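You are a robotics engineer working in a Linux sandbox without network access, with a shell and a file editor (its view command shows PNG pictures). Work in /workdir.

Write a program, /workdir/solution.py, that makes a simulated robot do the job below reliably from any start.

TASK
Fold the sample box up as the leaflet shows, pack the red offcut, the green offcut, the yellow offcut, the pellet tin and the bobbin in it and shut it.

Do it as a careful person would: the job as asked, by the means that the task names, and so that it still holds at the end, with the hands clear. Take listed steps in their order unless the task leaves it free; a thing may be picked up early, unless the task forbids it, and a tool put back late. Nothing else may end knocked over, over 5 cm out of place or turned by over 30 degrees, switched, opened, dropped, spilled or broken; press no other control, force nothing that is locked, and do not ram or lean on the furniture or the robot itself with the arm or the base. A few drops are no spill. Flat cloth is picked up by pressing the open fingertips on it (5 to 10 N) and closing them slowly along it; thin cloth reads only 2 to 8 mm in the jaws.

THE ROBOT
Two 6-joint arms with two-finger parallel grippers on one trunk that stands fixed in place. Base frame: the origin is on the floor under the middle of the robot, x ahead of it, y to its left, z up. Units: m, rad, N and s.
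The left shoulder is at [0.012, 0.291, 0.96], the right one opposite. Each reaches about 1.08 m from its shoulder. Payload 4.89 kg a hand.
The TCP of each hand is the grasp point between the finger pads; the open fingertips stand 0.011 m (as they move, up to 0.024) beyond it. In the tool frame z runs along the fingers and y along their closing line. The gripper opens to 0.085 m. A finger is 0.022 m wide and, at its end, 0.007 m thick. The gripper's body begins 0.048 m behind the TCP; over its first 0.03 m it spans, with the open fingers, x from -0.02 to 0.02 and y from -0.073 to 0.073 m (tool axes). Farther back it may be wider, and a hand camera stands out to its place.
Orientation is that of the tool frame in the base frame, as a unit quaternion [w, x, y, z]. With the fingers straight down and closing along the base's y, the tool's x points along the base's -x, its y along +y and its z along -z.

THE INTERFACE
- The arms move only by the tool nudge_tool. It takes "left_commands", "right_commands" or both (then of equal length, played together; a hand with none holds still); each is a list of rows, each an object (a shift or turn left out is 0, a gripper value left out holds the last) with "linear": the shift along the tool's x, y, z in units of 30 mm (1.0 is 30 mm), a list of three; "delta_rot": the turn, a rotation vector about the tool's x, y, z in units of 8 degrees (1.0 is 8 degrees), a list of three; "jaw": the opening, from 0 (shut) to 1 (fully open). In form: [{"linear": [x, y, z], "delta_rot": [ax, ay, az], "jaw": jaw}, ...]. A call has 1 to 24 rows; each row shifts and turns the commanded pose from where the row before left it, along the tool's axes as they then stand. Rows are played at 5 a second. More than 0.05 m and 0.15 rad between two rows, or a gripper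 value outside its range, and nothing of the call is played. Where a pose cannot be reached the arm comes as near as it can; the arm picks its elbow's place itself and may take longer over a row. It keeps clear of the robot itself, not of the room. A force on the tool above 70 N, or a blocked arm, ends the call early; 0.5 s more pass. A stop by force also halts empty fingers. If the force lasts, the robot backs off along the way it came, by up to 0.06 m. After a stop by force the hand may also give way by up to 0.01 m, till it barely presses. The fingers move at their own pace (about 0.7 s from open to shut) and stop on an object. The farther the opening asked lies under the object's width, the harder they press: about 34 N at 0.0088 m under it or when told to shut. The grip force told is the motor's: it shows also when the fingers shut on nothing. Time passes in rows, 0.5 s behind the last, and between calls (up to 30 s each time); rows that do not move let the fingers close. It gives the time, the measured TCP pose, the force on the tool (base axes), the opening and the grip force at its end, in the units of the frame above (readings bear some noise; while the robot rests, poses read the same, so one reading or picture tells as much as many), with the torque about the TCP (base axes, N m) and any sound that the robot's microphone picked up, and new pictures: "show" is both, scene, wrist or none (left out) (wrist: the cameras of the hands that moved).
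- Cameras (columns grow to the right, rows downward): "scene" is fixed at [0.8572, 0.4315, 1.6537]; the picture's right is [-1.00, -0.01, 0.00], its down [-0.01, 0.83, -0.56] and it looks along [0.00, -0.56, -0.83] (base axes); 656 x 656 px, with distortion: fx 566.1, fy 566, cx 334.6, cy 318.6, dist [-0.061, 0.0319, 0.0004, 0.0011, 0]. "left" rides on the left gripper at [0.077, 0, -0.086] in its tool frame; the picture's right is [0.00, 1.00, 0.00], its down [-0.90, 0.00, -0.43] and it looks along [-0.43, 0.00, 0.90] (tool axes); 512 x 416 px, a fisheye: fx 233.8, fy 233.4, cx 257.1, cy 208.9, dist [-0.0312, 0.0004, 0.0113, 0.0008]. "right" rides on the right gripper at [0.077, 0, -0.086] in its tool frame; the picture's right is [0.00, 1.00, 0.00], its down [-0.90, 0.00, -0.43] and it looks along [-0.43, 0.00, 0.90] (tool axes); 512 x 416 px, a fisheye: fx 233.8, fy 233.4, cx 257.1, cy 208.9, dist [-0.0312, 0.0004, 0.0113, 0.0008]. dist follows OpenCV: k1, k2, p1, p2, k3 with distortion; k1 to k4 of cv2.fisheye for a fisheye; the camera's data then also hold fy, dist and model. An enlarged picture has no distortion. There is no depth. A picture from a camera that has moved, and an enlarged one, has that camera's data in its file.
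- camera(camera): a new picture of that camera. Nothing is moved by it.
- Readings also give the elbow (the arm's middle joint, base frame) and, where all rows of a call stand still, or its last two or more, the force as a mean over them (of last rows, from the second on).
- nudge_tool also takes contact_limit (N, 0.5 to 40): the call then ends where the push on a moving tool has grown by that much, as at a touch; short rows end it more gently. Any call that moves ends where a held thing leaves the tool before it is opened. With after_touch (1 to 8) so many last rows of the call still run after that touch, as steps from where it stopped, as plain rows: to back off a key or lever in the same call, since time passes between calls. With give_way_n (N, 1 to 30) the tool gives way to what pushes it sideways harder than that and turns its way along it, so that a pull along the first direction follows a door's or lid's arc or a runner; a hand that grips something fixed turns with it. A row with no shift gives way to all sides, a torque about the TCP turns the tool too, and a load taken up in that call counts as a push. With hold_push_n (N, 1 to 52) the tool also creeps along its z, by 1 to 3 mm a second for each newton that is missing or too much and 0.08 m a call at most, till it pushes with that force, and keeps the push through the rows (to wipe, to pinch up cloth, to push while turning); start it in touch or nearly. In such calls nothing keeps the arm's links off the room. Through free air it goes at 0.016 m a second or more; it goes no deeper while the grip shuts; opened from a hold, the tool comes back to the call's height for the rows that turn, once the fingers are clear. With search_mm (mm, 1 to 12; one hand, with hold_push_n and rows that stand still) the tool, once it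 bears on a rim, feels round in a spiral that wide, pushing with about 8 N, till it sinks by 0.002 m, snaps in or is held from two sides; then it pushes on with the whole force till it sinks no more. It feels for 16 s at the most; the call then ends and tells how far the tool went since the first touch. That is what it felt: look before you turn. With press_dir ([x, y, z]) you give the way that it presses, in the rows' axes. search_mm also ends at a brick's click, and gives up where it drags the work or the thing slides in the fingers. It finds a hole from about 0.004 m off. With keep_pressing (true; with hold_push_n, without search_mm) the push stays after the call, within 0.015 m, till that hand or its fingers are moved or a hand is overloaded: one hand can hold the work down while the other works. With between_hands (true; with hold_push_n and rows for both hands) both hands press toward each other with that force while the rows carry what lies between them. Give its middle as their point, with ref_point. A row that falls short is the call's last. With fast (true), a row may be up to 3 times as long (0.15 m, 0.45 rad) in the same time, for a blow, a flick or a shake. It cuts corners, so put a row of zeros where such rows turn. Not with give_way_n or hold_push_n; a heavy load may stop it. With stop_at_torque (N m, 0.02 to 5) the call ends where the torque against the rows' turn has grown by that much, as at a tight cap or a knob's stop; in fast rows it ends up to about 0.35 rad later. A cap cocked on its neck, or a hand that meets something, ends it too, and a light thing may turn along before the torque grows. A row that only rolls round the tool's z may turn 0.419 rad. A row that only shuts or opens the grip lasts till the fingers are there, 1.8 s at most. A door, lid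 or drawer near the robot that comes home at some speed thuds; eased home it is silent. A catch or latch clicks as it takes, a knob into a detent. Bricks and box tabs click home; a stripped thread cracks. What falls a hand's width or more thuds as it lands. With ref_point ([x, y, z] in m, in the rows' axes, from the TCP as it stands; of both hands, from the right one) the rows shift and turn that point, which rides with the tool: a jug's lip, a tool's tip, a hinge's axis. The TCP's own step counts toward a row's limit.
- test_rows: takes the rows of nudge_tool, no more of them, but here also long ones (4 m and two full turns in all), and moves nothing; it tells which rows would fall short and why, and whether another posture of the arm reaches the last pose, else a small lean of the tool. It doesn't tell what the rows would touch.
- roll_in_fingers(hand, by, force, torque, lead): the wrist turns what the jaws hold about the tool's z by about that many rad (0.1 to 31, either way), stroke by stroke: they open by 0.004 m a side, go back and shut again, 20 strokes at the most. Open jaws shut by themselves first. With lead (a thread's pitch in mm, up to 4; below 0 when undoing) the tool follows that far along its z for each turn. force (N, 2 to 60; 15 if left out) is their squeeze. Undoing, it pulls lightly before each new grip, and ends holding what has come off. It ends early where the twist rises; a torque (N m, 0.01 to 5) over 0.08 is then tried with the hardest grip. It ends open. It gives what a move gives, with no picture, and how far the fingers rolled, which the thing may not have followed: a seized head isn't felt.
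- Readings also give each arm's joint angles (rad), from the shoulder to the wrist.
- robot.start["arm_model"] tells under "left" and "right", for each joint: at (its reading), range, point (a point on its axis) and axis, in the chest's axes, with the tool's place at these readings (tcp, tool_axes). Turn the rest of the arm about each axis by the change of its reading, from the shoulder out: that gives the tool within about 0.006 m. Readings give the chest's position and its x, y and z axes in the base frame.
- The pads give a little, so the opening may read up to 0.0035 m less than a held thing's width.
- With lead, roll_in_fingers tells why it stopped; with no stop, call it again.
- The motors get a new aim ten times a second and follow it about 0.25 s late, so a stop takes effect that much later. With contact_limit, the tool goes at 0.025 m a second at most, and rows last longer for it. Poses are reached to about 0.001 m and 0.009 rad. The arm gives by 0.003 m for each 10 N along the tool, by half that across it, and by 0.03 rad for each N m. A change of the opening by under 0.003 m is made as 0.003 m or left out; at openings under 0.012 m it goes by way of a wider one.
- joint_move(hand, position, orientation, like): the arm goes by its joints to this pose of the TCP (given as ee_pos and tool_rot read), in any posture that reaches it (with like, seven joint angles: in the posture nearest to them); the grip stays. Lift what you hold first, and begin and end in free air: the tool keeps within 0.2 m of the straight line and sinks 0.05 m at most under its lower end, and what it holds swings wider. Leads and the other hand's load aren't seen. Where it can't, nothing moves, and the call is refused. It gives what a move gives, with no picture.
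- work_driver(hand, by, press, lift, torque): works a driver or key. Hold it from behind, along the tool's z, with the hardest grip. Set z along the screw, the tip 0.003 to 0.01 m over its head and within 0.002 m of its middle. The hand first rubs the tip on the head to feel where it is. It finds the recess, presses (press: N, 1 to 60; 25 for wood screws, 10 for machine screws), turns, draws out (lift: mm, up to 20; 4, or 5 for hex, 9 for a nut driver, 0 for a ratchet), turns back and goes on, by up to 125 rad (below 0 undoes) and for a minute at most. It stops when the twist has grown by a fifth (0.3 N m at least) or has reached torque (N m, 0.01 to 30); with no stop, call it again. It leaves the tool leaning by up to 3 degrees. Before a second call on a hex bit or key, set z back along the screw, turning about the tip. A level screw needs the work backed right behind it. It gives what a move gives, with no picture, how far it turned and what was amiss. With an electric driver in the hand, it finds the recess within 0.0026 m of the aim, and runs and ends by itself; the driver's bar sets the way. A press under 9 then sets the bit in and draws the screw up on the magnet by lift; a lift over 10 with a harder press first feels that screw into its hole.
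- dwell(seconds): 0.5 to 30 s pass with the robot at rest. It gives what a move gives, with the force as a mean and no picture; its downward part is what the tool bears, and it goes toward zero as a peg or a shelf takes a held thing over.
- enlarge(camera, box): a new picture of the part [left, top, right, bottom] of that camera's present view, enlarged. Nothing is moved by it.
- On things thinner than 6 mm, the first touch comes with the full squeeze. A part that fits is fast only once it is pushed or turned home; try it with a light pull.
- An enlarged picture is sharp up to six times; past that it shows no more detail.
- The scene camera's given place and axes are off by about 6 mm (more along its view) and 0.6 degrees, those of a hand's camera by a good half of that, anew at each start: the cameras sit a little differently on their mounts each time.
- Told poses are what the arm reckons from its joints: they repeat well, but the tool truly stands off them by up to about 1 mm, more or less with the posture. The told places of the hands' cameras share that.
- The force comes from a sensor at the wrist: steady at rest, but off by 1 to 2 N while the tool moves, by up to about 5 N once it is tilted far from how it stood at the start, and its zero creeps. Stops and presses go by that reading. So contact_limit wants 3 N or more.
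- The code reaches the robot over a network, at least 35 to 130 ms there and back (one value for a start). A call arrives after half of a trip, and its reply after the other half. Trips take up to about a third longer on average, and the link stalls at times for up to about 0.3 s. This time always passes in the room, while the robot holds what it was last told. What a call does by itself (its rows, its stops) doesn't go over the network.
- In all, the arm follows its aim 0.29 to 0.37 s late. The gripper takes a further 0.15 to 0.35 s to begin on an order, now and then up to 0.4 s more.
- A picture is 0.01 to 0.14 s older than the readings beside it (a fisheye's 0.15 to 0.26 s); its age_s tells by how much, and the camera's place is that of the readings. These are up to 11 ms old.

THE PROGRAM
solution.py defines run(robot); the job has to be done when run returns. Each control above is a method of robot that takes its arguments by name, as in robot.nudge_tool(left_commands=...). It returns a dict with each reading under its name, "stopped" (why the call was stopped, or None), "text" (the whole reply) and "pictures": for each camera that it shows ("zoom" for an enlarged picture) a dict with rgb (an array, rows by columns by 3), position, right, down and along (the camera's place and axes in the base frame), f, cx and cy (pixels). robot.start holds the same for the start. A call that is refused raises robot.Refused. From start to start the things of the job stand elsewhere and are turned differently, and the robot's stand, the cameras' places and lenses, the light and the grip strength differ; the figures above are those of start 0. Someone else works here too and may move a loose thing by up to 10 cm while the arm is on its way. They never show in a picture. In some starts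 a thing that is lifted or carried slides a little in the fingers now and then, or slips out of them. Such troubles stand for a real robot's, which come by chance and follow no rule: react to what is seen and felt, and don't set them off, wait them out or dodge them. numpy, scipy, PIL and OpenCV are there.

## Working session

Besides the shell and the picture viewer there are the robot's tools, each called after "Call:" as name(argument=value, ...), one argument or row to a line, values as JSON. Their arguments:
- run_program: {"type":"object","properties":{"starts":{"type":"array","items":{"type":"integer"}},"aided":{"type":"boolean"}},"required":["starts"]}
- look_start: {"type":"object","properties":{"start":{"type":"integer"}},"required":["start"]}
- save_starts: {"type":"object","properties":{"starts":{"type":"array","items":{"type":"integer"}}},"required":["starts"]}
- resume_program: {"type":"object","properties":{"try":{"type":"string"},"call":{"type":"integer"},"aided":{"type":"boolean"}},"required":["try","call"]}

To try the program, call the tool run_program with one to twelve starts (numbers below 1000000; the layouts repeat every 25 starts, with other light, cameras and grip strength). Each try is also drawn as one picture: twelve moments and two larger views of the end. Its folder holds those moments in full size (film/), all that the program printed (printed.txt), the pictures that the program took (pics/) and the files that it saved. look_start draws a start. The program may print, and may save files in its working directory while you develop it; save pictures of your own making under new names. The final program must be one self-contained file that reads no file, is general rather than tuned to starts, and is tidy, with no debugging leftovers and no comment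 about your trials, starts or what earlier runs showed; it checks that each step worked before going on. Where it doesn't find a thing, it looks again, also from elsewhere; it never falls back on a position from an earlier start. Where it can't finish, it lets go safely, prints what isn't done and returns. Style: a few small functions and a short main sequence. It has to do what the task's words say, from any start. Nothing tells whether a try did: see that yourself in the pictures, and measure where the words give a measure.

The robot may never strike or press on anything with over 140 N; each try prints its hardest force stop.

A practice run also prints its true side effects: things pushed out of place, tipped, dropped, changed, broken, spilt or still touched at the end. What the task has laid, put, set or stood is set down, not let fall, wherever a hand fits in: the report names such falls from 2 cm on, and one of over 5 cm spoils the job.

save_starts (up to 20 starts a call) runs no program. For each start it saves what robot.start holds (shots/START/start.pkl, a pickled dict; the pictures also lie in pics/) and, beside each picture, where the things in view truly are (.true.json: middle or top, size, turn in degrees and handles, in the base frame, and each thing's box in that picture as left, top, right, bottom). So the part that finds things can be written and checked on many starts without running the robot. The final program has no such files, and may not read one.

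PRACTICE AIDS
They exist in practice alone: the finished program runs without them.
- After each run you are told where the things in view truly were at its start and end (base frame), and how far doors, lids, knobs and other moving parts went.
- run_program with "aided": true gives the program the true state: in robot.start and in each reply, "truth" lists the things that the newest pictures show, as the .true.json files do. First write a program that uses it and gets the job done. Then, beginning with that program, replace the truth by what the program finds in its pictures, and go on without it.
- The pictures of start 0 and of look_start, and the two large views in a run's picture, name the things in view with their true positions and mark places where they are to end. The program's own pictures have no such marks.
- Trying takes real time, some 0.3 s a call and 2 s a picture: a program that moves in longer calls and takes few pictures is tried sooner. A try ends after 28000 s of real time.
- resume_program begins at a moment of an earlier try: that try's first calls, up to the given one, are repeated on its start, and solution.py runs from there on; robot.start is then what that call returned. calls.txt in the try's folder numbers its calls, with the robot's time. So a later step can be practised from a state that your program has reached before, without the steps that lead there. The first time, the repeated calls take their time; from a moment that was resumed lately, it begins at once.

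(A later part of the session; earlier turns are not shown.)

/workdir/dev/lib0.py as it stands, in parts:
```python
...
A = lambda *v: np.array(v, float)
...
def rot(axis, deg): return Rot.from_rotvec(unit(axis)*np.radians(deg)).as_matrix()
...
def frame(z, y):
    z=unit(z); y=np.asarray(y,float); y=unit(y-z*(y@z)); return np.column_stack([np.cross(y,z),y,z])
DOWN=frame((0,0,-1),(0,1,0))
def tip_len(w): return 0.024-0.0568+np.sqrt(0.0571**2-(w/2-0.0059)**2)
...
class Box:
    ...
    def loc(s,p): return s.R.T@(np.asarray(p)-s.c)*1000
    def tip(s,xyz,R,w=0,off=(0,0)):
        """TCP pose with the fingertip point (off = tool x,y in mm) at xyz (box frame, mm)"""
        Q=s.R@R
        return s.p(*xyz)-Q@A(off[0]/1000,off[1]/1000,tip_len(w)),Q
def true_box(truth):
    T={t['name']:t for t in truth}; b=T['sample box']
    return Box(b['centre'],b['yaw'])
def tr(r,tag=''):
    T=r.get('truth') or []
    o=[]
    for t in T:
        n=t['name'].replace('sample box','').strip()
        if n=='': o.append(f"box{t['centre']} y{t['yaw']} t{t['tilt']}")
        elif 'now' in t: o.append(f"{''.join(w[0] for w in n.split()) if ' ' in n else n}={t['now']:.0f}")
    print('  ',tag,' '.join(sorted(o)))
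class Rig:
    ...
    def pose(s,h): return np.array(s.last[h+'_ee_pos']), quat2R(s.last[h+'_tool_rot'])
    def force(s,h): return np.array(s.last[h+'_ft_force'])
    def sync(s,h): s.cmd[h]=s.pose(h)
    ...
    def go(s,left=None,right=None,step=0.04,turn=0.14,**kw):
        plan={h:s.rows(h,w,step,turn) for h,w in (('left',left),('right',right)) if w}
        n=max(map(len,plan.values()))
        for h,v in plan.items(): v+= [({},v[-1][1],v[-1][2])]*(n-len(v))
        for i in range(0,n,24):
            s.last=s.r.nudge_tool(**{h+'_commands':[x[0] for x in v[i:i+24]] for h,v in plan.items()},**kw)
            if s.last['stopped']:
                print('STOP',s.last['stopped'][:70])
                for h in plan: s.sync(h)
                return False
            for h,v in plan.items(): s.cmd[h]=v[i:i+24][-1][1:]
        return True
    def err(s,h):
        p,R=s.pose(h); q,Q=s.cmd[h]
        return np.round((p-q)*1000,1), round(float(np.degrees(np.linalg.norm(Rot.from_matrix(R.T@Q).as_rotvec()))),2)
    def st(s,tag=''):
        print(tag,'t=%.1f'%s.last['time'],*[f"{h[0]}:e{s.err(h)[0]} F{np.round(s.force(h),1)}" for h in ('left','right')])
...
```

Call:
resume_program(
  try="012_start1",
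  call=11,
  aided=true,
)

```text
start 1: the program ran to its end; ended at 45 s after 19 calls; force stops 0; side effects: lot box is still touched; picture: runs/013_start1/film.png
truly, at the start (base frame, m): sample box middle [0.829, -0.008, 0.741], turned -3.0 degrees; red offcut middle [0.706, -0.338, 0.752], turned -75.0 degrees; sample box inside top [0.829, -0.006, 0.743], turned -3.0 degrees; green offcut middle [0.985, -0.192, 0.752], turned -164.0 degrees; yellow offcut middle [1.027, -0.373, 0.752], turned 110.0 degrees; pellet tin middle [0.928, -0.323, 0.755], turned 16.0 degrees; bobbin middle [0.738, 0.343, 0.755], turned 169.0 degrees; sample box left front ear middle [0.707, -0.108, 0.741], turned to -0.0 degrees (shut 90.0, open 0.0); sample box left back ear middle [0.72, 0.104, 0.741], turned to 0.0 degrees (shut 90.0, open 0.0); sample box left lid wing middle [0.736, 0.208, 0.741], turned to 0.0 degrees (shut 90.0, open 0.0); sample box inner wall middle [0.82, -0.169, 0.741], turned to 0.0 degrees (shut 90.0, open 0.0); sample box wall top middle [0.821, -0.142, 0.741], turned to -0.0 degrees (shut 90.0, open 0.0); sample box front wall middle [0.823, -0.114, 0.741], turned to -0.0 degrees (shut 90.0, open 0.0); sample box left side middle [0.713, -0.001, 0.741], turned to 0.0 degrees (shut 90.0, open 0.0); sample box lid middle [0.841, 0.199, 0.741], turned to 0.0 degrees (shut 90.0, open 0.0); sample box back wall middle [0.835, 0.098, 0.741], turned to -0.0 degrees (shut 90.0, open 0.0)
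truly, at the end (base frame, m): sample box middle [0.834, -0.008, 0.741], turned -3.0 degrees; red offcut middle [0.706, -0.338, 0.752], turned -75.0 degrees; sample box inside top [0.834, -0.006, 0.743], turned -3.0 degrees; green offcut middle [0.985, -0.192, 0.752], turned -164.0 degrees; yellow offcut middle [1.027, -0.373, 0.752], turned 110.0 degrees; pellet tin middle [0.928, -0.323, 0.755], turned 16.0 degrees; bobbin middle [0.738, 0.343, 0.755], turned 169.0 degrees; sample box back wall middle [0.839, 0.098, 0.742], turned to 0.3 degrees (shut 90.0, open 0.0); sample box left side middle [0.721, -0.002, 0.753], turned to 27.6 degrees (shut 90.0, open 0.0); sample box left front ear middle [0.716, -0.11, 0.753], turned to -0.0 degrees (shut 90.0, open 0.0); sample box left back ear middle [0.726, 0.103, 0.753], turned to 0.2 degrees (shut 90.0, open 0.0); sample box front wall middle [0.829, -0.114, 0.742], turned to 0.1 degrees (shut 90.0, open 0.0); sample box right back ear middle [0.955, 0.093, 0.742], turned to 0.2 degrees (shut 90.0, open 0.0); sample box right side middle [0.95, -0.013, 0.742], turned to 0.1 degrees (shut 90.0, open 0.0); sample box wall top middle [0.828, -0.142, 0.742], turned to -0.0 degrees (shut 90.0, open 0.0); sample box lid middle [0.844, 0.199, 0.742], turned to -0.3 degrees (shut 90.0, open 0.0)
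truly, parts that move: sample box left front ear turns from 90 (shut) to 0 (open) degrees: -0 at the start, -0 to -0 on the way, -0 at the end; sample box left back ear turns from 90 (shut) to 0 (open) degrees: 0 at the start, 0 to 0.2 on the way, 0.2 at the end; sample box left lid wing turns from 90 (shut) to 0 (open) degrees: 0 at the start, 0 to 0 on the way, 0 at the end; sample box inner wall turns from 90 (shut) to 0 (open) degrees: 0 at the start, 0 to 0 on the way, -0 at the end; sample box wall top turns from 90 (shut) to 0 (open) degrees: -0 at the start, -0 to -0 on the way, -0 at the end; sample box front wall turns from 90 (shut) to 0 (open) degrees: -0 at the start, -0 to 0.1 on the way, 0.1 at the end; sample box left side turns from 90 (shut) to 0 (open) degrees: 0 at the start, 0 to 60.7 on the way, 27.6 at the end; sample box lid turns from 90 (shut) to 0 (open) degrees: 0 at the start, -0.3 to 0 on the way, -0.3 at the end
a60 t=20.3 l:e[0.1 0.1 0. ] F[ 3.3  1.2 37.5] r:e[ 0.7 -0.6  5.1] F[-13.1  -5.4  12.4]
   60 box[0.834, -0.008, 0.741] y-3.0 t0 bw=0 fw=0 lbe=0 lfe=-0 lid=-0 ls=61 rbe=0 rs=0 wt=-0
   free box[0.834, -0.008, 0.741] y-3.0 t0 bw=0 fw=0 lbe=0 lfe=-0 lid=-0 ls=28 rbe=0 rs=0 wt=-0
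push t=25.4 l:e[0.2 0.1 0. ] F[ 1.6  1.1 39. ] r:e[4.2 0.8 0.6] F[-0.3  0.6  0.5]
   -93 box[0.834, -0.008, 0.741] y-3.0 t0 bw=0 fw=0 lbe=0 lfe=-0 lid=-0 ls=28 rbe=0 rs=0 wt=-0
free t=26.6 l:e[0.2 0.1 0. ] F[ 2.2  1.5 38.2] r:e[ 4.1  0.5 -0.4] F[ 0.2  0.5 -0.4]
   free box[0.834, -0.008, 0.741] y-3.0 t0 bw=0 fw=0 lbe=0 lfe=-0 lid=-0 ls=28 rbe=0 rs=0 wt=-0
push t=28.7 l:e[0.1 0.  0. ] F[ 2.   1.4 39.2] r:e[4.3 0.1 1.2] F[ 0.1 -0.4 -0.1]
   -80 box[0.834, -0.008, 0.741] y-3.0 t0 bw=0 fw=0 lbe=0 lfe=-0 lid=-0 ls=28 rbe=0 rs=0 wt=-0
free t=30.1 l:e[0.1 0.  0. ] F[ 2.   1.5 38.9] r:e[ 4.8  0.2 -0.1] F[ 1.   0.  -0.8]
   free box[0.834, -0.008, 0.741] y-3.0 t0 bw=0 fw=0 lbe=0 lfe=-0 lid=-0 ls=28 rbe=0 rs=0 wt=-0
push t=32.6 l:e[0.1 0.  0. ] F[ 1.3  1.8 38.9] r:e[4.2 0.4 1.1] F[-0.1  0.   0.2]
   -68 box[0.834, -0.008, 0.741] y-3.0 t0 bw=0 fw=0 iw=-0 lbe=0 lfe=-0 ls=28 rbe=0 rs=0 wt=-0
free t=34.2 l:e[0.1 0.  0. ] F[ 1.9  1.3 38.9] r:e[ 4.3  0.8 -0.2] F[ 0.3 -0.1  0.1]
   free box[0.834, -0.008, 0.741] y-3.0 t0 bw=0 fw=0 lbe=0 lfe=-0 lid=-0 ls=28 rbe=0 rs=0 wt=-0
   10s box[0.834, -0.008, 0.741] y-3.0 t0 bw=0 fw=0 lbe=0 lfe=-0 lid=-0 ls=28 rbe=0 rs=0 wt=-0
51.10678243637085
```

```bash
cd /workdir; cat runs/012*/calls.txt | tr '\n' ';'
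```

```text
1 3.1 s nudge_tool;2 4.5 s nudge_tool;3 5.8 s nudge_tool;4 10.6 s nudge_tool;5 12.1 s nudge_tool;6 13.1 s nudge_tool;7 14.0 s nudge_tool;8 14.9 s nudge_tool;9 16.3 s nudge_tool;10 17.6 s nudge_tool;11 19.0 s nudge_tool;12 19.1 s enlarge;
```

```bash
cd /workdir; cat runs/013*/calls.txt | tr '\n' ';'; cat > dev/e1.py <<'EOF'
def run(robot):
    t0=time.time()
    g=Rig(robot); B=Box((0.838,-0.008),-3)
    RR=rot((0,1,0),-5)@frame((0,0,-1),(-1,0,0))
    w=0.085
    tp=lambda xyz: B.tip(xyz,RR,w,(0,42.5))
    cam=lambda tag: tr(g.r.enlarge(camera='right',box=[100,100,410,300]),tag)
    g.go(right=[tp((-150,-30,8)),tp((-130,-30,12)),tp((-110,-30,22)),tp((-97,-30,28))],step=0.01); g.st('push'); cam('')
    g.go(right=[tp((-140,-30,22))],step=0.02); cam('free')
    for x,zz in ((-82,34),(-70,29),(-60,20)):
        g.go(right=[tp((-97,-30,30)),tp((-90,-30,34)),tp((x,-30,zz))],step=0.01); g.st('push'); cam(x)
        g.go(right=[tp((-90,-30,34)),tp((-130,-30,30))],step=0.02); cam('free')
    robot.dwell(seconds=10); cam('10s')
    print(time.time()-t0)
EOF
cat dev/lib0.py dev/e1.py > solution.py
```

```text
1 3.1 s nudge_tool;2 4.5 s nudge_tool;3 5.8 s nudge_tool;4 10.6 s nudge_tool;5 12.1 s nudge_tool;6 13.1 s nudge_tool;7 14.0 s nudge_tool;8 14.9 s nudge_tool;9 16.3 s nudge_tool;10 17.6 s nudge_tool;11 19.0 s nudge_tool;12 20.3 s nudge_tool;13 20.4 s enlarge;14 22.0 s nudge_tool;15 22.1 s enlarge;16 23.2 s nudge_tool;17 25.4 s nudge_tool;18 25.5 s enlarge;19 26.6 s nudge_tool;20 26.7 s enlarge;21 28.7 s nudge_tool;22 28.8 s enlarge;23 30.1 s nudge_tool;24 30.2 s enlarge;25 32.6 s nudge_tool;26 32.7 s enlarge;27 34.2 s nudge_tool;28 34.3 s enlarge;29 45.0 s dwell;30 45.0 s enlarge;
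```

Call:
resume_program(
  try="013_start1",
  call=14,
  aided=true,
)

```text
start 1: the program ran to its end; ended at 50 s after 18 calls; force stops 0; side effects: lot box is still touched; picture: runs/014_start1/film.png
truly, at the start (base frame, m): sample box middle [0.829, -0.008, 0.741], turned -3.0 degrees; red offcut middle [0.706, -0.338, 0.752], turned -75.0 degrees; sample box inside top [0.829, -0.006, 0.743], turned -3.0 degrees; green offcut middle [0.985, -0.192, 0.752], turned -164.0 degrees; yellow offcut middle [1.027, -0.373, 0.752], turned 110.0 degrees; pellet tin middle [0.928, -0.323, 0.755], turned 16.0 degrees; bobbin middle [0.738, 0.343, 0.755], turned 169.0 degrees; sample box left front ear middle [0.707, -0.108, 0.741], turned to -0.0 degrees (shut 90.0, open 0.0); sample box left back ear middle [0.72, 0.104, 0.741], turned to 0.0 degrees (shut 90.0, open 0.0); sample box left lid wing middle [0.736, 0.208, 0.741], turned to 0.0 degrees (shut 90.0, open 0.0); sample box inner wall middle [0.82, -0.169, 0.741], turned to 0.0 degrees (shut 90.0, open 0.0); sample box wall top middle [0.821, -0.142, 0.741], turned to -0.0 degrees (shut 90.0, open 0.0); sample box front wall middle [0.823, -0.114, 0.741], turned to -0.0 degrees (shut 90.0, open 0.0); sample box left side middle [0.713, -0.001, 0.741], turned to 0.0 degrees (shut 90.0, open 0.0); sample box lid middle [0.841, 0.199, 0.741], turned to 0.0 degrees (shut 90.0, open 0.0); sample box back wall middle [0.835, 0.098, 0.741], turned to -0.0 degrees (shut 90.0, open 0.0)
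truly, at the end (base frame, m): sample box middle [0.835, -0.008, 0.741], turned -2.0 degrees; red offcut middle [0.706, -0.338, 0.752], turned -75.0 degrees; sample box inside top [0.835, -0.006, 0.743], turned -2.0 degrees; green offcut middle [0.985, -0.192, 0.752], turned -164.0 degrees; yellow offcut middle [1.027, -0.373, 0.752], turned 110.0 degrees; pellet tin middle [0.928, -0.323, 0.755], turned 16.0 degrees; bobbin middle [0.738, 0.343, 0.755], turned 169.0 degrees; sample box left side middle [0.736, -0.004, 0.765], turned to 72.5 degrees (shut 90.0, open 0.0); sample box back wall middle [0.839, 0.099, 0.742], turned to 0.4 degrees (shut 90.0, open 0.0); sample box left front ear middle [0.731, -0.111, 0.765], turned to -2.4 degrees (shut 90.0, open 0.0); sample box left back ear middle [0.739, 0.102, 0.764], turned to -2.3 degrees (shut 90.0, open 0.0); sample box front wall middle [0.831, -0.114, 0.742], turned to 0.0 degrees (shut 90.0, open 0.0); sample box right back ear middle [0.955, 0.093, 0.742], turned to 0.2 degrees (shut 90.0, open 0.0); sample box right side middle [0.951, -0.012, 0.742], turned to 0.1 degrees (shut 90.0, open 0.0); sample box wall top middle [0.83, -0.142, 0.742], turned to -0.0 degrees (shut 90.0, open 0.0); sample box lid middle [0.843, 0.199, 0.742], turned to -0.4 degrees (shut 90.0, open 0.0)
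truly, parts that move: sample box left front ear turns from 90 (shut) to 0 (open) degrees: -0 at the start, -14.3 to -0 on the way, -2.4 at the end; sample box left back ear turns from 90 (shut) to 0 (open) degrees: 0 at the start, -14.3 to 0.2 on the way, -2.3 at the end; sample box left lid wing turns from 90 (shut) to 0 (open) degrees: 0 at the start, 0 to 0 on the way, 0 at the end; sample box inner wall turns from 90 (shut) to 0 (open) degrees: 0 at the start, 0 to 0 on the way, -0 at the end; sample box wall top turns from 90 (shut) to 0 (open) degrees: -0 at the start, -0 to -0 on the way, -0 at the end; sample box front wall turns from 90 (shut) to 0 (open) degrees: -0 at the start, -0 to 0.1 on the way, 0 at the end; sample box left side turns from 90 (shut) to 0 (open) degrees: 0 at the start, 0 to 142.2 on the way, 72.5 at the end; sample box lid turns from 90 (shut) to 0 (open) degrees: 0 at the start, -0.4 to 0 on the way, -0.4 at the end
push t=24.9 l:e[0. 0. 0.] F[ 2.3  1.3 39. ] r:e[-2.1  0.8 -1.8] F[-4.8  2.9 -1.5]
    box[0.834, -0.008, 0.741] y-3.0 t0 bw=0 fw=0 lbe=0 lfe=-0 lid=-0 ls=85 rbe=0 rs=0 wt=-0
   free box[0.834, -0.008, 0.741] y-3.0 t0 bw=0 fw=0 lbe=0 lfe=-0 lid=-0 ls=41 rbe=0 rs=0 wt=-0
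push t=28.6 l:e[ 0.  -0.1  0. ] F[ 1.7  1.1 38.9] r:e[-2.4  0.4 -1.3] F[-4.6  0.1 -1.1]
   -82 box[0.834, -0.008, 0.741] y-3.0 t0 bw=0 fw=0 lbe=0 lfe=-0 lid=-0 ls=109 rbe=0 rs=0 wt=-0
   free box[0.834, -0.008, 0.741] y-3.0 t0 bw=0 fw=0 lbe=0 lfe=-0 lid=-0 ls=54 rbe=0 rs=0 wt=-0
push t=32.7 l:e[ 0.  -0.1  0. ] F[ 1.8  1.1 39. ] r:e[-1.7  0.7 -0.1] F[-4.   0.7  1.2]
   -70 box[0.834, -0.008, 0.741] y-3.0 t0 bw=0 fw=0 iw=-0 lbe=-0 lfe=-0 ls=130 rbe=0 rs=0 wt=-0
   free box[0.834, -0.008, 0.741] y-3.0 t0 bw=0 fw=0 lbe=-0 lfe=-0 lid=-0 ls=65 rbe=0 rs=0 wt=-0
push t=37.2 l:e[0.5 0.  0. ] F[ 4.2  0.8 37.5] r:e[-5.6  1.6  1.8] F[-14.6  -1.3   6.5]
   -60 box[0.835, -0.008, 0.741] y-2.0 t0 bw=0 fw=0 iw=-0 lbe=-14 lfe=-14 ls=142 rbe=0 rs=0 wt=-0
   free box[0.835, -0.008, 0.741] y-2.0 t0 bw=0 fw=0 lbe=-2 lfe=-2 lid=-0 ls=72 rbe=0 rs=0 wt=-0
   10s box[0.835, -0.008, 0.741] y-2.0 t0 bw=0 fw=0 lbe=-2 lfe=-2 lid=-0 ls=72 rbe=0 rs=0 wt=-0
58.107566595077515
```

```bash
cd /workdir; cat runs/014*/calls.txt | tr '\n' ';' | cut -c 300-; cat > dev/e1.py <<'EOF'
def run(robot):
    t0=time.time()
    g=Rig(robot); B=Box((0.838,-0.008),-3)
    RR=rot((0,1,0),-5)@frame((0,0,-1),(-1,0,0))
    w=0.085
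    tp=lambda xyz: B.tip(xyz,RR,w,(0,42.5))
    cam=lambda tag: tr(g.r.enlarge(camera='right',box=[100,100,410,300]),tag)
    push=[tp((-97,-30,30)),tp((-90,-30,34)),tp((-70,-30,29))]; back=[tp((-90,-30,34)),tp((-130,-30,30))]
    g.go(right=push,step=0.02); g.st('push'); cam('')
    g.go(right=[g.cmd['right']]*24); g.st('held');g.go(right=[g.cmd['right']]*24); g.st('held');g.go(right=[g.cmd['right']]*24); g.st('held'); cam('')
    g.go(right=back,step=0.02); cam('free')
    g.go(right=(push+back)*3,step=0.02); cam('cycled')
    print(time.time()-t0)
EOF
cat dev/lib0.py dev/e1.py > solution.py
```

```text
;16 25.0 s enlarge;17 26.4 s nudge_tool;18 26.5 s enlarge;19 28.6 s nudge_tool;20 28.7 s enlarge;21 30.3 s nudge_tool;22 30.4 s enlarge;23 32.7 s nudge_tool;24 32.8 s enlarge;25 34.6 s nudge_tool;26 34.7 s enlarge;27 37.2 s nudge_tool;28 37.3 s enlarge;29 39.1 s nudge_tool;30 39.2 s enlarge;31 49.8 s dwell;32 49.9 s enlarge;
```

Call:
resume_program(
  try="014_start1",
  call=25,
  aided=true,
)

```text
start 1: the program ran to its end; ended at 63 s after 11 calls; force stops 0; side effects: lot box is still touched; picture: runs/015_start1/film.png
truly, at the start (base frame, m): sample box middle [0.829, -0.008, 0.741], turned -3.0 degrees; red offcut middle [0.706, -0.338, 0.752], turned -75.0 degrees; sample box inside top [0.829, -0.006, 0.743], turned -3.0 degrees; green offcut middle [0.985, -0.192, 0.752], turned -164.0 degrees; yellow offcut middle [1.027, -0.373, 0.752], turned 110.0 degrees; pellet tin middle [0.928, -0.323, 0.755], turned 16.0 degrees; bobbin middle [0.738, 0.343, 0.755], turned 169.0 degrees; sample box left front ear middle [0.707, -0.108, 0.741], turned to -0.0 degrees (shut 90.0, open 0.0); sample box left back ear middle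 [0.72, 0.104, 0.741], turned to 0.0 degrees (shut 90.0, open 0.0); sample box left lid wing middle [0.736, 0.208, 0.741], turned to 0.0 degrees (shut 90.0, open 0.0); sample box inner wall middle [0.82, -0.169, 0.741], turned to 0.0 degrees (shut 90.0, open 0.0); sample box wall top middle [0.821, -0.142, 0.741], turned to -0.0 degrees (shut 90.0, open 0.0); sample box front wall middle [0.823, -0.114, 0.741], turned to -0.0 degrees (shut 90.0, open 0.0); sample box left side middle [0.713, -0.001, 0.741], turned to 0.0 degrees (shut 90.0, open 0.0); sample box lid middle [0.841, 0.199, 0.741], turned to 0.0 degrees (shut 90.0, open 0.0); sample box back wall middle [0.835, 0.098, 0.741], turned to -0.0 degrees (shut 90.0, open 0.0)
truly, at the end (base frame, m): sample box middle [0.834, -0.008, 0.741], turned -3.0 degrees; red offcut middle [0.706, -0.338, 0.752], turned -75.0 degrees; sample box inside top [0.834, -0.006, 0.743], turned -3.0 degrees; green offcut middle [0.985, -0.192, 0.752], turned -164.0 degrees; yellow offcut middle [1.027, -0.373, 0.752], turned 110.0 degrees; pellet tin middle [0.928, -0.323, 0.755], turned 16.0 degrees; bobbin middle [0.738, 0.343, 0.755], turned 169.0 degrees; sample box left side middle [0.737, -0.004, 0.766], turned to 77.4 degrees (shut 90.0, open 0.0); sample box back wall middle [0.839, 0.098, 0.742], turned to 0.4 degrees (shut 90.0, open 0.0); sample box left front ear middle [0.733, -0.111, 0.765], turned to -0.0 degrees (shut 90.0, open 0.0); sample box left back ear middle [0.742, 0.102, 0.765], turned to -0.1 degrees (shut 90.0, open 0.0); sample box front wall middle [0.83, -0.114, 0.742], turned to 0.1 degrees (shut 90.0, open 0.0); sample box right back ear middle [0.955, 0.093, 0.742], turned to 0.2 degrees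 (shut 90.0, open 0.0); sample box right side middle [0.95, -0.013, 0.742], turned to 0.2 degrees (shut 90.0, open 0.0); sample box wall top middle [0.828, -0.142, 0.742], turned to -0.0 degrees (shut 90.0, open 0.0); sample box lid middle [0.843, 0.199, 0.742], turned to -0.4 degrees (shut 90.0, open 0.0)
truly, parts that move: sample box left front ear turns from 90 (shut) to 0 (open) degrees: -0 at the start, -0 to -0 on the way, -0 at the end; sample box left back ear turns from 90 (shut) to 0 (open) degrees: 0 at the start, -0.1 to 0.2 on the way, -0.1 at the end; sample box left lid wing turns from 90 (shut) to 0 (open) degrees: 0 at the start, 0 to 0 on the way, 0 at the end; sample box inner wall turns from 90 (shut) to 0 (open) degrees: 0 at the start, 0 to 0 on the way, -0 at the end; sample box wall top turns from 90 (shut) to 0 (open) degrees: -0 at the start, -0 to -0 on the way, -0 at the end; sample box front wall turns from 90 (shut) to 0 (open) degrees: -0 at the start, -0 to 0.1 on the way, 0.1 at the end; sample box left side turns from 90 (shut) to 0 (open) degrees: 0 at the start, 0 to 130.4 on the way, 77.4 at the end; sample box lid turns from 90 (shut) to 0 (open) degrees: 0 at the start, -0.4 to 0 on the way, -0.4 at the end
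push t=36.3 l:e[-0.1  0.   0. ] F[ 2.   1.  38.9] r:e[-1.1  0.6  0.5] F[-3.5  0.4  1.1]
    box[0.834, -0.008, 0.741] y-3.0 t0 bw=0 fw=0 iw=-0 lbe=-0 lfe=-0 ls=130 rbe=0 rs=0 wt=-0
held t=42.0 l:e[0. 0. 0.] F[ 2.3  1.2 38.5] r:e[-0.9  0.5  0.5] F[-3.2  0.1  0.8]
held t=47.5 l:e[-0.1 -0.1  0. ] F[ 2.6  0.8 38.8] r:e[-0.8  0.5  0.5] F[-3.   0.2  1. ]
held t=53.1 l:e[-0.1 -0.1  0. ] F[ 2.6  1.1 38.6] r:e[-0.8  0.4  0.5] F[-2.9 -0.3  1.2]
    box[0.834, -0.008, 0.741] y-3.0 t0 bw=0 fw=0 iw=-0 lbe=-0 lfe=-0 ls=130 rbe=0 rs=0 wt=-0
   free box[0.834, -0.008, 0.741] y-3.0 t0 bw=0 fw=0 lbe=-0 lfe=-0 lid=-0 ls=77 rbe=0 rs=0 wt=-0
   cycled box[0.834, -0.008, 0.741] y-3.0 t0 bw=0 fw=0 lbe=-0 lfe=-0 lid=-0 ls=77 rbe=0 rs=0 wt=-0
53.741185426712036
```

```bash
cd /workdir; cat > dev/e1.py <<'EOF'
def run(robot):
    t0=time.time()
    g=Rig(robot); B=Box((0.838,-0.008),-3)
    RR=rot((0,1,0),-5)@frame((0,0,-1),(-1,0,0))
    w=0.085
    tp=lambda xyz: B.tip(xyz,RR,w,(0,42.5))
    cam=lambda tag: tr(g.r.enlarge(camera='right',box=[100,100,410,300]),tag)
    push=[tp((-97,-30,30)),tp((-90,-30,34)),tp((-70,-30,29))]; back=[tp((-90,-30,34)),tp((-130,-30,30))]
    for T in (5,10,15,30,30):
        g.go(right=push,step=0.03); 
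        t=time.time(); robot.dwell(seconds=T); print(time.time()-t)
        g.go(right=back,step=0.03); cam(T)
    robot.dwell(seconds=30); cam('rest 30')
    print(time.time()-t0)
EOF
cat dev/lib0.py dev/e1.py > solution.py
```

```text
(no output)
```

Call:
resume_program(
  try="014_start1",
  call=25,
  aided=true,
)

```text
start 1: the program ran to its end; ended at 173 s after 22 calls; force stops 0; side effects: lot box is still touched; picture: runs/016_start1/film.png
truly, at the start (base frame, m): sample box middle [0.829, -0.008, 0.741], turned -3.0 degrees; red offcut middle [0.706, -0.338, 0.752], turned -75.0 degrees; sample box inside top [0.829, -0.006, 0.743], turned -3.0 degrees; green offcut middle [0.985, -0.192, 0.752], turned -164.0 degrees; yellow offcut middle [1.027, -0.373, 0.752], turned 110.0 degrees; pellet tin middle [0.928, -0.323, 0.755], turned 16.0 degrees; bobbin middle [0.738, 0.343, 0.755], turned 169.0 degrees; sample box left front ear middle [0.707, -0.108, 0.741], turned to -0.0 degrees (shut 90.0, open 0.0); sample box left back ear middle [0.72, 0.104, 0.741], turned to 0.0 degrees (shut 90.0, open 0.0); sample box left lid wing middle [0.736, 0.208, 0.741], turned to 0.0 degrees (shut 90.0, open 0.0); sample box inner wall middle [0.82, -0.169, 0.741], turned to 0.0 degrees (shut 90.0, open 0.0); sample box wall top middle [0.821, -0.142, 0.741], turned to -0.0 degrees (shut 90.0, open 0.0); sample box front wall middle [0.823, -0.114, 0.741], turned to -0.0 degrees (shut 90.0, open 0.0); sample box left side middle [0.713, -0.001, 0.741], turned to 0.0 degrees (shut 90.0, open 0.0); sample box lid middle [0.841, 0.199, 0.741], turned to 0.0 degrees (shut 90.0, open 0.0); sample box back wall middle [0.835, 0.098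, 0.741], turned to -0.0 degrees (shut 90.0, open 0.0)
truly, at the end (base frame, m): sample box middle [0.835, -0.008, 0.741], turned -2.0 degrees; red offcut middle [0.706, -0.338, 0.752], turned -75.0 degrees; sample box inside top [0.835, -0.006, 0.743], turned -2.0 degrees; green offcut middle [0.985, -0.192, 0.752], turned -164.0 degrees; yellow offcut middle [1.027, -0.373, 0.752], turned 110.0 degrees; pellet tin middle [0.928, -0.323, 0.755], turned 16.0 degrees; bobbin middle [0.738, 0.343, 0.755], turned 169.0 degrees; sample box left side middle [0.738, -0.004, 0.765], turned to 77.2 degrees (shut 90.0, open 0.0); sample box back wall middle [0.839, 0.098, 0.742], turned to 0.4 degrees (shut 90.0, open 0.0); sample box left front ear middle [0.733, -0.112, 0.765], turned to 0.0 degrees (shut 90.0, open 0.0); sample box left back ear middle [0.742, 0.101, 0.765], turned to -0.1 degrees (shut 90.0, open 0.0); sample box front wall middle [0.83, -0.114, 0.742], turned to 0.0 degrees (shut 90.0, open 0.0); sample box right back ear middle [0.955, 0.093, 0.742], turned to 0.3 degrees (shut 90.0, open 0.0); sample box right side middle [0.951, -0.013, 0.742], turned to 0.2 degrees (shut 90.0, open 0.0); sample box wall top middle [0.829, -0.142, 0.742], turned to -0.0 degrees (shut 90.0, open 0.0); sample box lid middle [0.843, 0.199, 0.742], turned to -0.4 degrees (shut 90.0, open 0.0)
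truly, parts that move: sample box left front ear turns from 90 (shut) to 0 (open) degrees: -0 at the start, -0 to -0 on the way, 0 at the end; sample box left back ear turns from 90 (shut) to 0 (open) degrees: 0 at the start, -0.1 to 0 on the way, -0.1 at the end; sample box left lid wing turns from 90 (shut) to 0 (open) degrees: 0 at the start, 0 to 0 on the way, 0 at the end; sample box inner wall turns from 90 (shut) to 0 (open) degrees: 0 at the start, 0 to 0 on the way, -0 at the end; sample box wall top turns from 90 (shut) to 0 (open) degrees: -0 at the start, -0 to -0 on the way, -0 at the end; sample box front wall turns from 90 (shut) to 0 (open) degrees: -0 at the start, -0 to 0.1 on the way, 0 at the end; sample box left side turns from 90 (shut) to 0 (open) degrees: 0 at the start, 0 to 130.3 on the way, 77.2 at the end; sample box lid turns from 90 (shut) to 0 (open) degrees: 0 at the start, -0.4 to 0 on the way, -0.4 at the end
7.712567567825317
   5 box[0.834, -0.008, 0.741] y-3.0 t0 bw=0 fw=0 lbe=-0 lfe=-0 lid=-0 ls=76 rbe=0 rs=0 wt=-0
14.255883693695068
   10 box[0.834, -0.008, 0.741] y-3.0 t0 bw=0 fw=0 lbe=-0 lfe=-0 lid=-0 ls=77 rbe=0 rs=0 wt=-0
23.794257879257202
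   15 box[0.834, -0.008, 0.741] y-2.0 t0 bw=0 fw=0 lbe=-0 lfe=-0 lid=-0 ls=77 rbe=0 rs=0 wt=-0
41.660425901412964
   30 box[0.835, -0.008, 0.741] y-2.0 t0 bw=0 fw=0 lbe=-0 lfe=0 lid=-0 ls=77 rbe=0 rs=0 wt=-0
49.4739990234375
   30 box[0.835, -0.008, 0.741] y-2.0 t0 bw=0 fw=0 lbe=-0 lfe=0 lid=-0 ls=77 rbe=0 rs=0 wt=-0
   rest 30 box[0.835, -0.008, 0.741] y-2.0 t0 bw=0 fw=0 lbe=-0 lfe=0 lid=-0 ls=77 rbe=0 rs=0 wt=-0
214.84464764595032
```

```bash
cd /workdir; cat > /tmp/m.py <<'EOF'
import cv2, numpy as np, json, pickle
S=400
def proj(c,P):
    Q=P-np.array(c['position']); z=Q@np.array(c['along']); x=(Q@np.array(c['right']))/z; y=(Q@np.array(c['down']))/z
    k1,k2,p1,p2,k3=c['dist']; r2=x*x+y*y; d=1+k1*r2+k2*r2*r2
    return (c['cx']+c['f']*(x*d+2*p1*x*y+p2*(r2+2*x*x))).astype(np.float32),(c['cy']+c['fy']*(y*d+p1*(r2+2*y*y)+2*p2*x*y)).astype(np.float32)
outs=[]
for i in range(12):
    s=pickle.load(open(f'shots/{i}/start.pkl','rb')); c=s['pictures']['scene']
    X,Y=np.meshgrid(np.arange(1.35,0.45,-1/S),np.arange(0.75,-0.75,-1/S),indexing='ij')
    u,v=proj(c,np.stack([X,Y,np.full_like(X,0.74)],-1))
    w=cv2.remap(c['rgb'][...,::-1].copy(),u,v,cv2.INTER_LINEAR); w=cv2.convertScaleAbs(w,alpha=1.3)
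    px=lambda x,y:(int((0.75-y)*S),int((1.35-x)*S))
    for x in (0.6,0.7,0.8,0.9,1.0,1.1): cv2.line(w,px(x,.75),px(x,-.75),(0,200,200),1); cv2.putText(w,str(x),px(x,.75),0,0.35,(0,255,255))
    cv2.line(w,px(0.45,0),px(1.35,0),(0,200,200),1)
    for y in (0.42,-0.42): cv2.circle(w,px(0.06,y),int(0.92*S),(0,0,255),1)
    cv2.putText(w,str(i),(560,20),0,0.7,(255,255,255),2)
    outs.append(w)
cv2.imwrite('pics/tops.png',np.vstack([np.hstack(outs[k:k+3]) for k in range(0,12,3)]))
EOF
python3 /tmp/m.py
```

```text
(no output)
```

View /workdir/pics/tops.png

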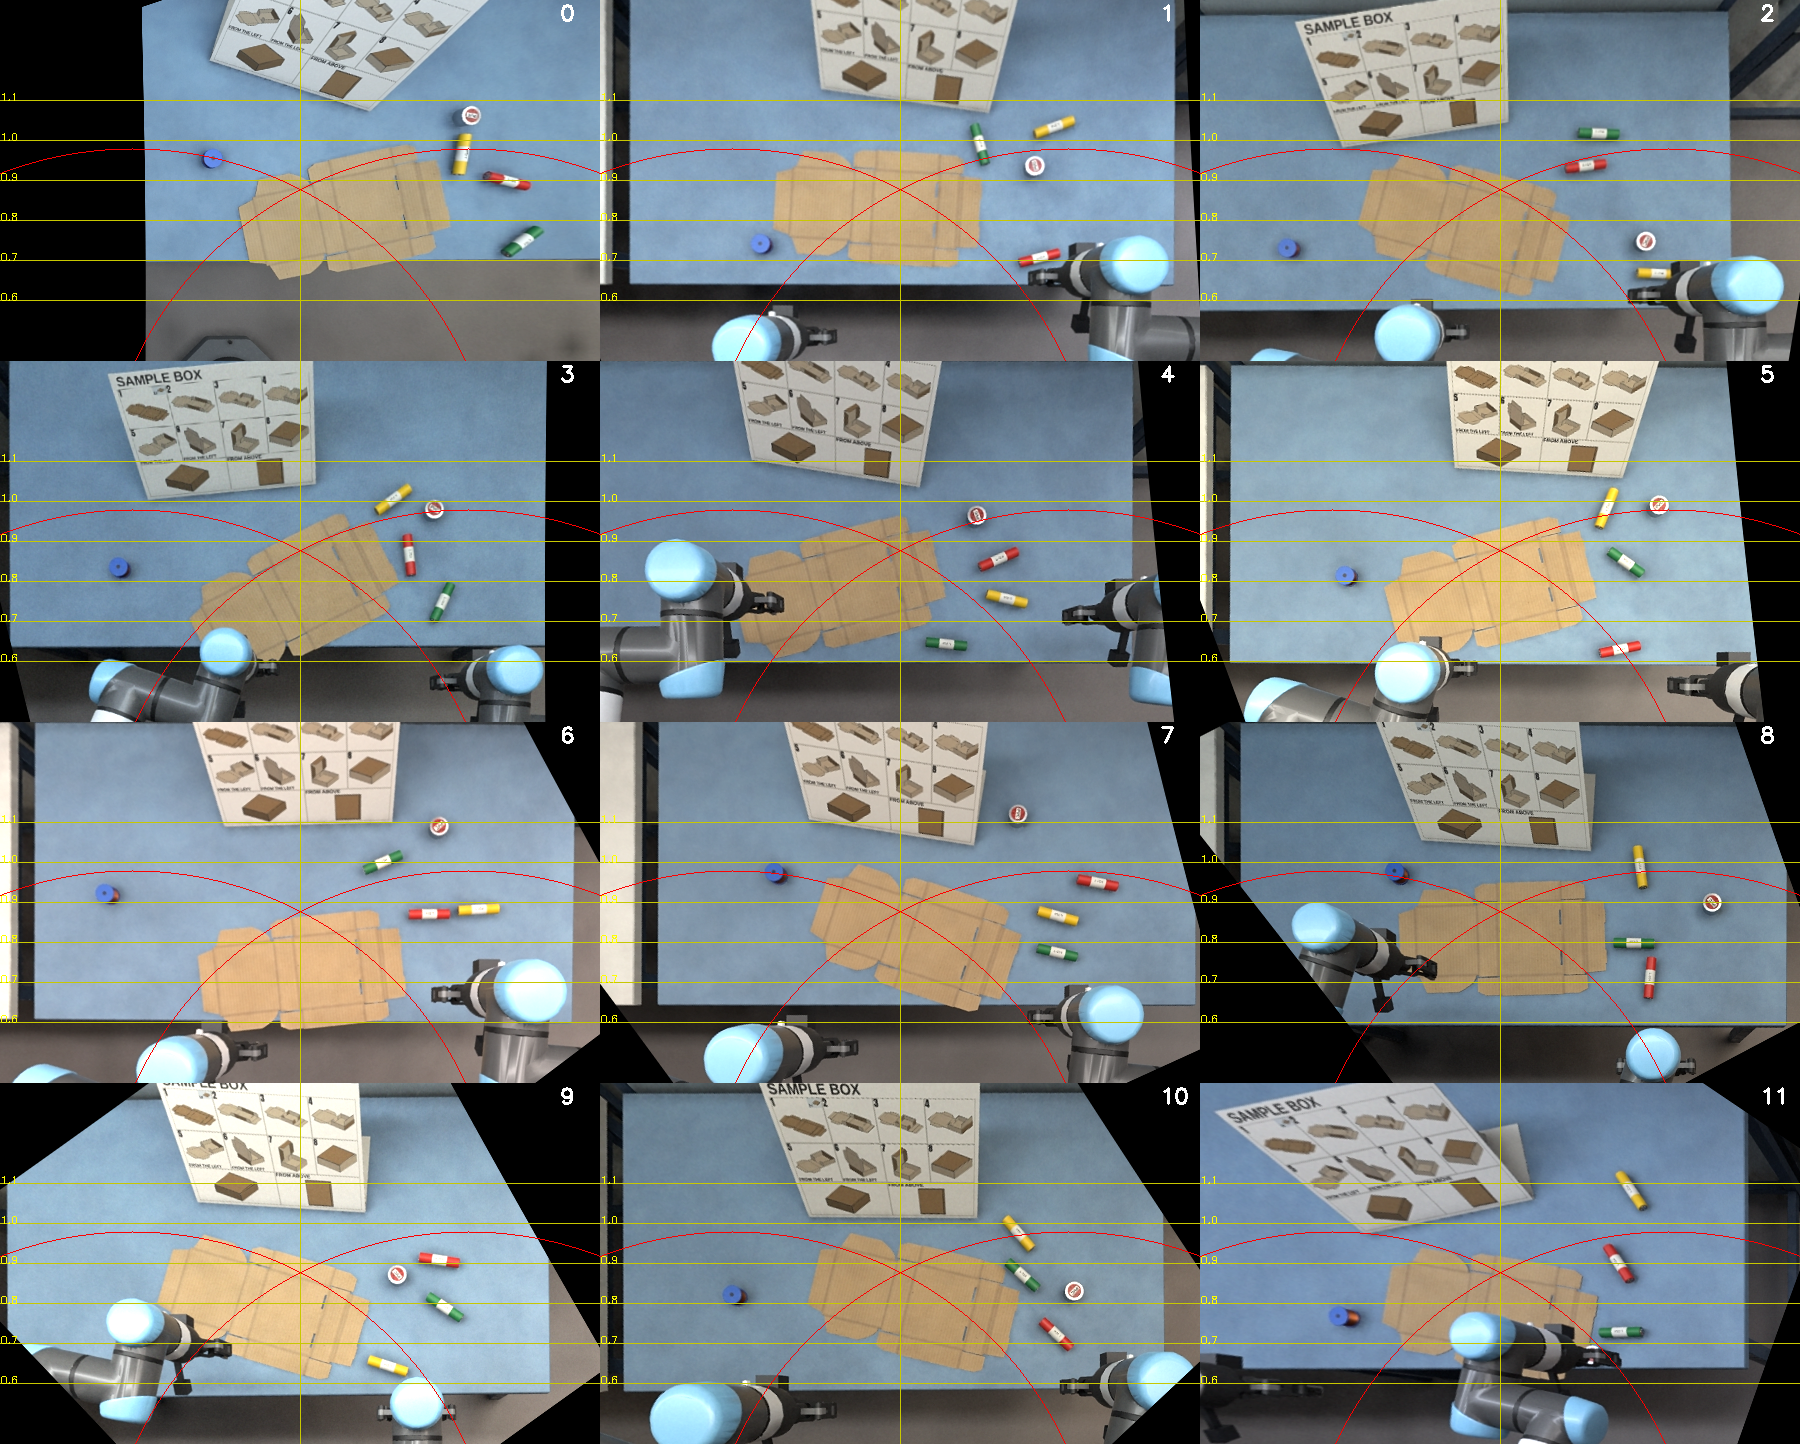

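```bash
cd /workdir; python3 - <<'EOF'
s=open('dev/lib0.py').read()
a=s.index('def true_box'); b=s.index('def tr(')
s=s[:a]+'''PIV={'left side':(-91.3,0),'right side':(91.3,0),'front wall':(0,-81.5),'back wall':(0,81.5),'lid':(0,130.5),'lid flap':(0,283.5),'left lid wing':(-86.8,207.2),'right lid wing':(86.8,207.2),'wall top':(0,-130.4),'inner wall':(0,-137.5)}
def true_box(truth):
    T={t['name'].replace('sample box','').strip():t for t in truth}; b=T['']
    a=[(0,0)]; w=[b['centre'][:2]]
    for n,v in PIV.items():
        if n in T and abs(T[n]['pivot'][2]-0.7415)<0.0011: a.append(v); w.append(T[n]['pivot'][:2])
    a=np.array(a)/1000; w=np.array(w); za=(a-a.mean(0))@[1,1j]; zw=(w-w.mean(0))@[1,1j]
    num=np.sum(zw*np.conj(za))+0.004*np.exp(1j*np.radians(b['yaw'])); yaw=np.angle(num)
    c=w.mean(0)@[1,1j]-(a.mean(0)@[1,1j])*np.exp(1j*yaw)
    return Box((c.real,c.imag),np.degrees(yaw))
'''+s[b:]
s=s.replace('''o.append(f"{''.join(w[0] for w in n.split()) if ' ' in n else n}={t['now']:.0f}")''','''o+=[f"{''.join(w[0] for w in n.split()) if ' ' in n else n}={t['now']:.0f}"]*(abs(t['now'])>1.5)''')
s=s.replace('''            for h,v in plan.items(): s.cmd[h]=v[i:i+24][-1][1:]
''','''            for h,v in plan.items():
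                s.cmd[h]=v[i:i+24][-1][1:]
                e=s.err(h)
                if np.linalg.norm(e[0])>9 or e[1]>3: print('OFF',h,e,s.last['text'][:0])
            for l in s.last['text'].splitlines():
                if any(k in l for k in ('sound','click','heard','short','thud')): print('>>',l[:200])
''')
s+='''
def tilt(axis,deg,R): return rot(axis,deg)@R
def tipat(g,h,B,w=0,off=(0,0)):
    p,R=g.pose(h); return B.loc(p+R@A(off[0]/1000,off[1]/1000,tip_len(w)))
def look(g,h,tag=''):
    r=g.r.camera(camera=h); tr(r,tag)
    return true_box(r['truth'])
def hold(g,h,B,xy,R,force,z0=8,w=0,via=()):
    g.go(**{h:[*via,(*B.tip((*xy,70),R,w),w/0.085),B.tip((*xy,z0),R,w)]})
    press(g,h,force)
def press(g,h,force):
    g.go(**{h:[g.cmd[h]]*3},hold_push_n=force,keep_pressing=True,press_dir=(g.cmd[h][1].T@A(0,0,-1)).tolist()); g.sync(h)
def lift_off(g,h,dz=0.08):
    g.sync(h); p,R=g.cmd[h]; g.go(**{h:[(p+A(0,0,dz),R)]}); g.sync(h)
class Crease:
    """hinge through point o (box frame, mm), panel lies along u; the hand's camera looks from side cam"""
    def __init__(s,B,o,u,cam,lean=6,w=0.085):
        s.B=B; s.o=A(*o,1.5); s.u=A(*u,0); s.w=w
        y=np.cross(A(0,0,-1),A(*cam,0)); s.sg=np.sign(y@s.u)
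        s.R=frame(-s.u*np.sin(np.radians(lean))-A(0,0,1)*np.cos(np.radians(lean)),y); s.off=(0,s.sg*w*500)
    def at(s,d,z): return s.B.tip(s.o+s.u*d+A(0,0,z-1.5),s.R,s.w,s.off)
    def arc(s,r,a,dz=0): return s.at(r*np.cos(np.radians(a)),1.5+r*np.sin(np.radians(a))+dz)
    def where(s,g,h): q=tipat(g,h,s.B,s.w,s.off); return np.round(A((q-s.o)@s.u,q[2]),1)
def edge_lift(g,h,C,L,squeeze=7,top=55,deep=-4):
    g.go(**{h:[(*C.at(L+8,70),C.w/0.085),C.at(L+8,7)]})
    hit=not g.go(**{h:[C.at(L+8,deep)]},contact_limit=3,step=0.002)
    z=C.where(g,h)[1]+0.3 if hit else deep
    f0=g.force(h)
    g.go(**{h:[C.at(L+1,z),C.at(L-squeeze,z)]},step=0.004); print('z',z,'squeeze',np.round(C.B.R.T@(g.force(h)-f0),1),C.where(g,h))
    g.go(**{h:[C.arc(L-squeeze*(1-a/250),a,z-1.5) for a in range(5,top+1,5)]},step=0.02); print('top',np.round(C.B.R.T@(g.force(h)-f0),1),C.where(g,h))
def side(g,h,C,over=137):
    edge_lift(g,h,C,49.2)
    g.go(**{h:[C.at(45,40),C.at(58,30),C.at(56,7),C.at(42,9),C.at(34,13),C.at(19,22),C.at(4,29),C.at(-10,33),C.arc(37,over-3)]},step=0.012)
    g.go(**{h:[g.cmd[h]]*24}); g.st('over')
    g.go(**{h:[C.at(-5,33),C.at(22,33),C.at(22,75)]},step=0.02)
'''
open('dev/lib0.py','w').write(s)
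EOF
cat > dev/e1.py <<'EOF'
def run(robot):
    t0=time.time()
    g=Rig(robot); B=true_box(robot.start['truth']); print(B.c,B.yaw)
    RL=tilt((1,0,0),-35,DOWN)
    hold(g,'left',B,(0,55),RL,40)
    C=Crease(B,(-91.3,-35),(-1,0),(0,-1)); g.go(right=[C.at(60,120)])
    side(g,'right',C); B=look(g,'right','near')
    C=Crease(B,(91.3,-35),(1,0),(0,-1))
    side(g,'right',C); B=look(g,'right','far')
    print(time.time()-t0)
EOF
cat dev/lib0.py dev/e1.py > solution.py
```

```text
(no output)
```

Call:
run_program(
  starts=[6],
  aided=true,
)

```text
start 6: the program ran to its end; ended at 49 s after 19 calls; force stops 0; side effects: lot box is still touched; picture: runs/017_start6/film.png
truly, at the start (base frame, m): sample box middle [0.72, -0.067, 0.741], turned 6.0 degrees; red offcut middle [0.86, -0.315, 0.752], turned 91.0 degrees; sample box inside top [0.72, -0.065, 0.743], turned 6.0 degrees; green offcut middle [0.988, -0.199, 0.752], turned -66.0 degrees; yellow offcut middle [0.872, -0.437, 0.752], turned -87.0 degrees; pellet tin middle [1.072, -0.335, 0.755], turned 130.0 degrees; bobbin middle [0.903, 0.484, 0.755], turned 98.0 degrees; sample box left lid wing middle [0.591, 0.13, 0.741], turned to 0.0 degrees (shut 90.0, open 0.0); sample box left back ear middle [0.593, 0.025, 0.741], turned to 0.0 degrees (shut 90.0, open 0.0); sample box lid middle [0.697, 0.139, 0.741], turned to 0.0 degrees (shut 90.0, open 0.0); sample box back wall middle [0.708, 0.039, 0.741], turned to -0.0 degrees (shut 90.0, open 0.0); sample box inner wall middle [0.738, -0.227, 0.741], turned to -0.0 degrees (shut 90.0, open 0.0); sample box left side middle [0.605, -0.08, 0.741], turned to 0.0 degrees (shut 90.0, open 0.0); sample box lid flap middle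 [0.686, 0.235, 0.741], turned to 0.0 degrees (shut 90.0, open 0.0); sample box left front ear middle [0.617, -0.187, 0.741], turned to -0.0 degrees (shut 90.0, open 0.0); sample box wall top middle [0.735, -0.2, 0.741], turned to -0.0 degrees (shut 90.0, open 0.0)
truly, at the end (base frame, m): sample box middle [0.724, -0.066, 0.741], turned 7.0 degrees; red offcut middle [0.86, -0.315, 0.752], turned 91.0 degrees; sample box inside top [0.724, -0.064, 0.743], turned 7.0 degrees; green offcut middle [0.988, -0.199, 0.752], turned -66.0 degrees; yellow offcut middle [0.872, -0.437, 0.752], turned -87.0 degrees; pellet tin middle [1.072, -0.335, 0.755], turned 130.0 degrees; bobbin middle [0.903, 0.484, 0.755], turned 98.0 degrees; sample box back wall middle [0.711, 0.039, 0.742], turned to 0.6 degrees (shut 90.0, open 0.0); sample box right side middle [0.822, -0.054, 0.765], turned to 74.3 degrees (shut 90.0, open 0.0); sample box right front ear middle [0.835, -0.16, 0.765], turned to -0.0 degrees (shut 90.0, open 0.0); sample box right back ear middle [0.808, 0.051, 0.765], turned to -0.3 degrees (shut 90.0, open 0.0); sample box left back ear middle [0.612, 0.026, 0.764], turned to 0.5 degrees (shut 90.0, open 0.0); sample box left side middle [0.625, -0.079, 0.765], turned to 69.9 degrees (shut 90.0, open 0.0); sample box front wall middle [0.738, -0.172, 0.742], turned to 0.1 degrees (shut 90.0, open 0.0); sample box lid middle [0.698, 0.14, 0.742], turned to -0.6 degrees (shut 90.0, open 0.0); sample box wall top middle [0.741, -0.199, 0.742], turned to -0.0 degrees (shut 90.0, open 0.0)
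truly, parts that move: sample box left lid wing turns from 90 (shut) to 0 (open) degrees: 0 at the start, 0 to 0 on the way, 0 at the end; sample box left back ear turns from 90 (shut) to 0 (open) degrees: 0 at the start, 0 to 0.5 on the way, 0.5 at the end; sample box lid turns from 90 (shut) to 0 (open) degrees: 0 at the start, -0.6 to 0 on the way, -0.6 at the end; sample box back wall turns from 90 (shut) to 0 (open) degrees: -0 at the start, -0 to 0.6 on the way, 0.6 at the end; sample box inner wall turns from 90 (shut) to 0 (open) degrees: -0 at the start, -0 to -0 on the way, -0 at the end; sample box left side turns from 90 (shut) to 0 (open) degrees: 0 at the start, 0 to 121.6 on the way, 69.9 at the end; sample box lid flap turns from 90 (shut) to 0 (open) degrees: 0 at the start, 0 to 0 on the way, 0 at the end; sample box left front ear turns from 90 (shut) to 0 (open) degrees: -0 at the start, -0 to -0 on the way, -0 at the end
[ 0.7201 -0.0668  0.74  ] 6.532691691077348
z -4 squeeze [-10.5  -1.9   1.5] [45.  -3.3]
top [-10.1  -3.3   4. ] [27.9 33.7]
over t=25.9 l:e[4.8 1.4 0. ] F[ 5.7  1.8 39.9] r:e[-0.6 -0.   1. ] F[-5.5  0.8 -0.6]
   near box[0.727, -0.065, 0.741] y8.0 t0 ls=70
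STOP stopped in row 6 (right hand): the force on the tool changed by as muc
z 1.0 squeeze [13.  -2.1 -2. ] [46.1  3.1]
top [ 6.6 -0.7  0.1] [27.  38.8]
over t=46.7 l:e[ 2.8  0.9 -0.2] F[-0.7  1.1 41.5] r:e[0.5 0.5 0.9] F[ 4.  -0.4  1.5]
   far box[0.724, -0.066, 0.741] y7.0 t0 ls=70 rs=74
84.92838287353516
```

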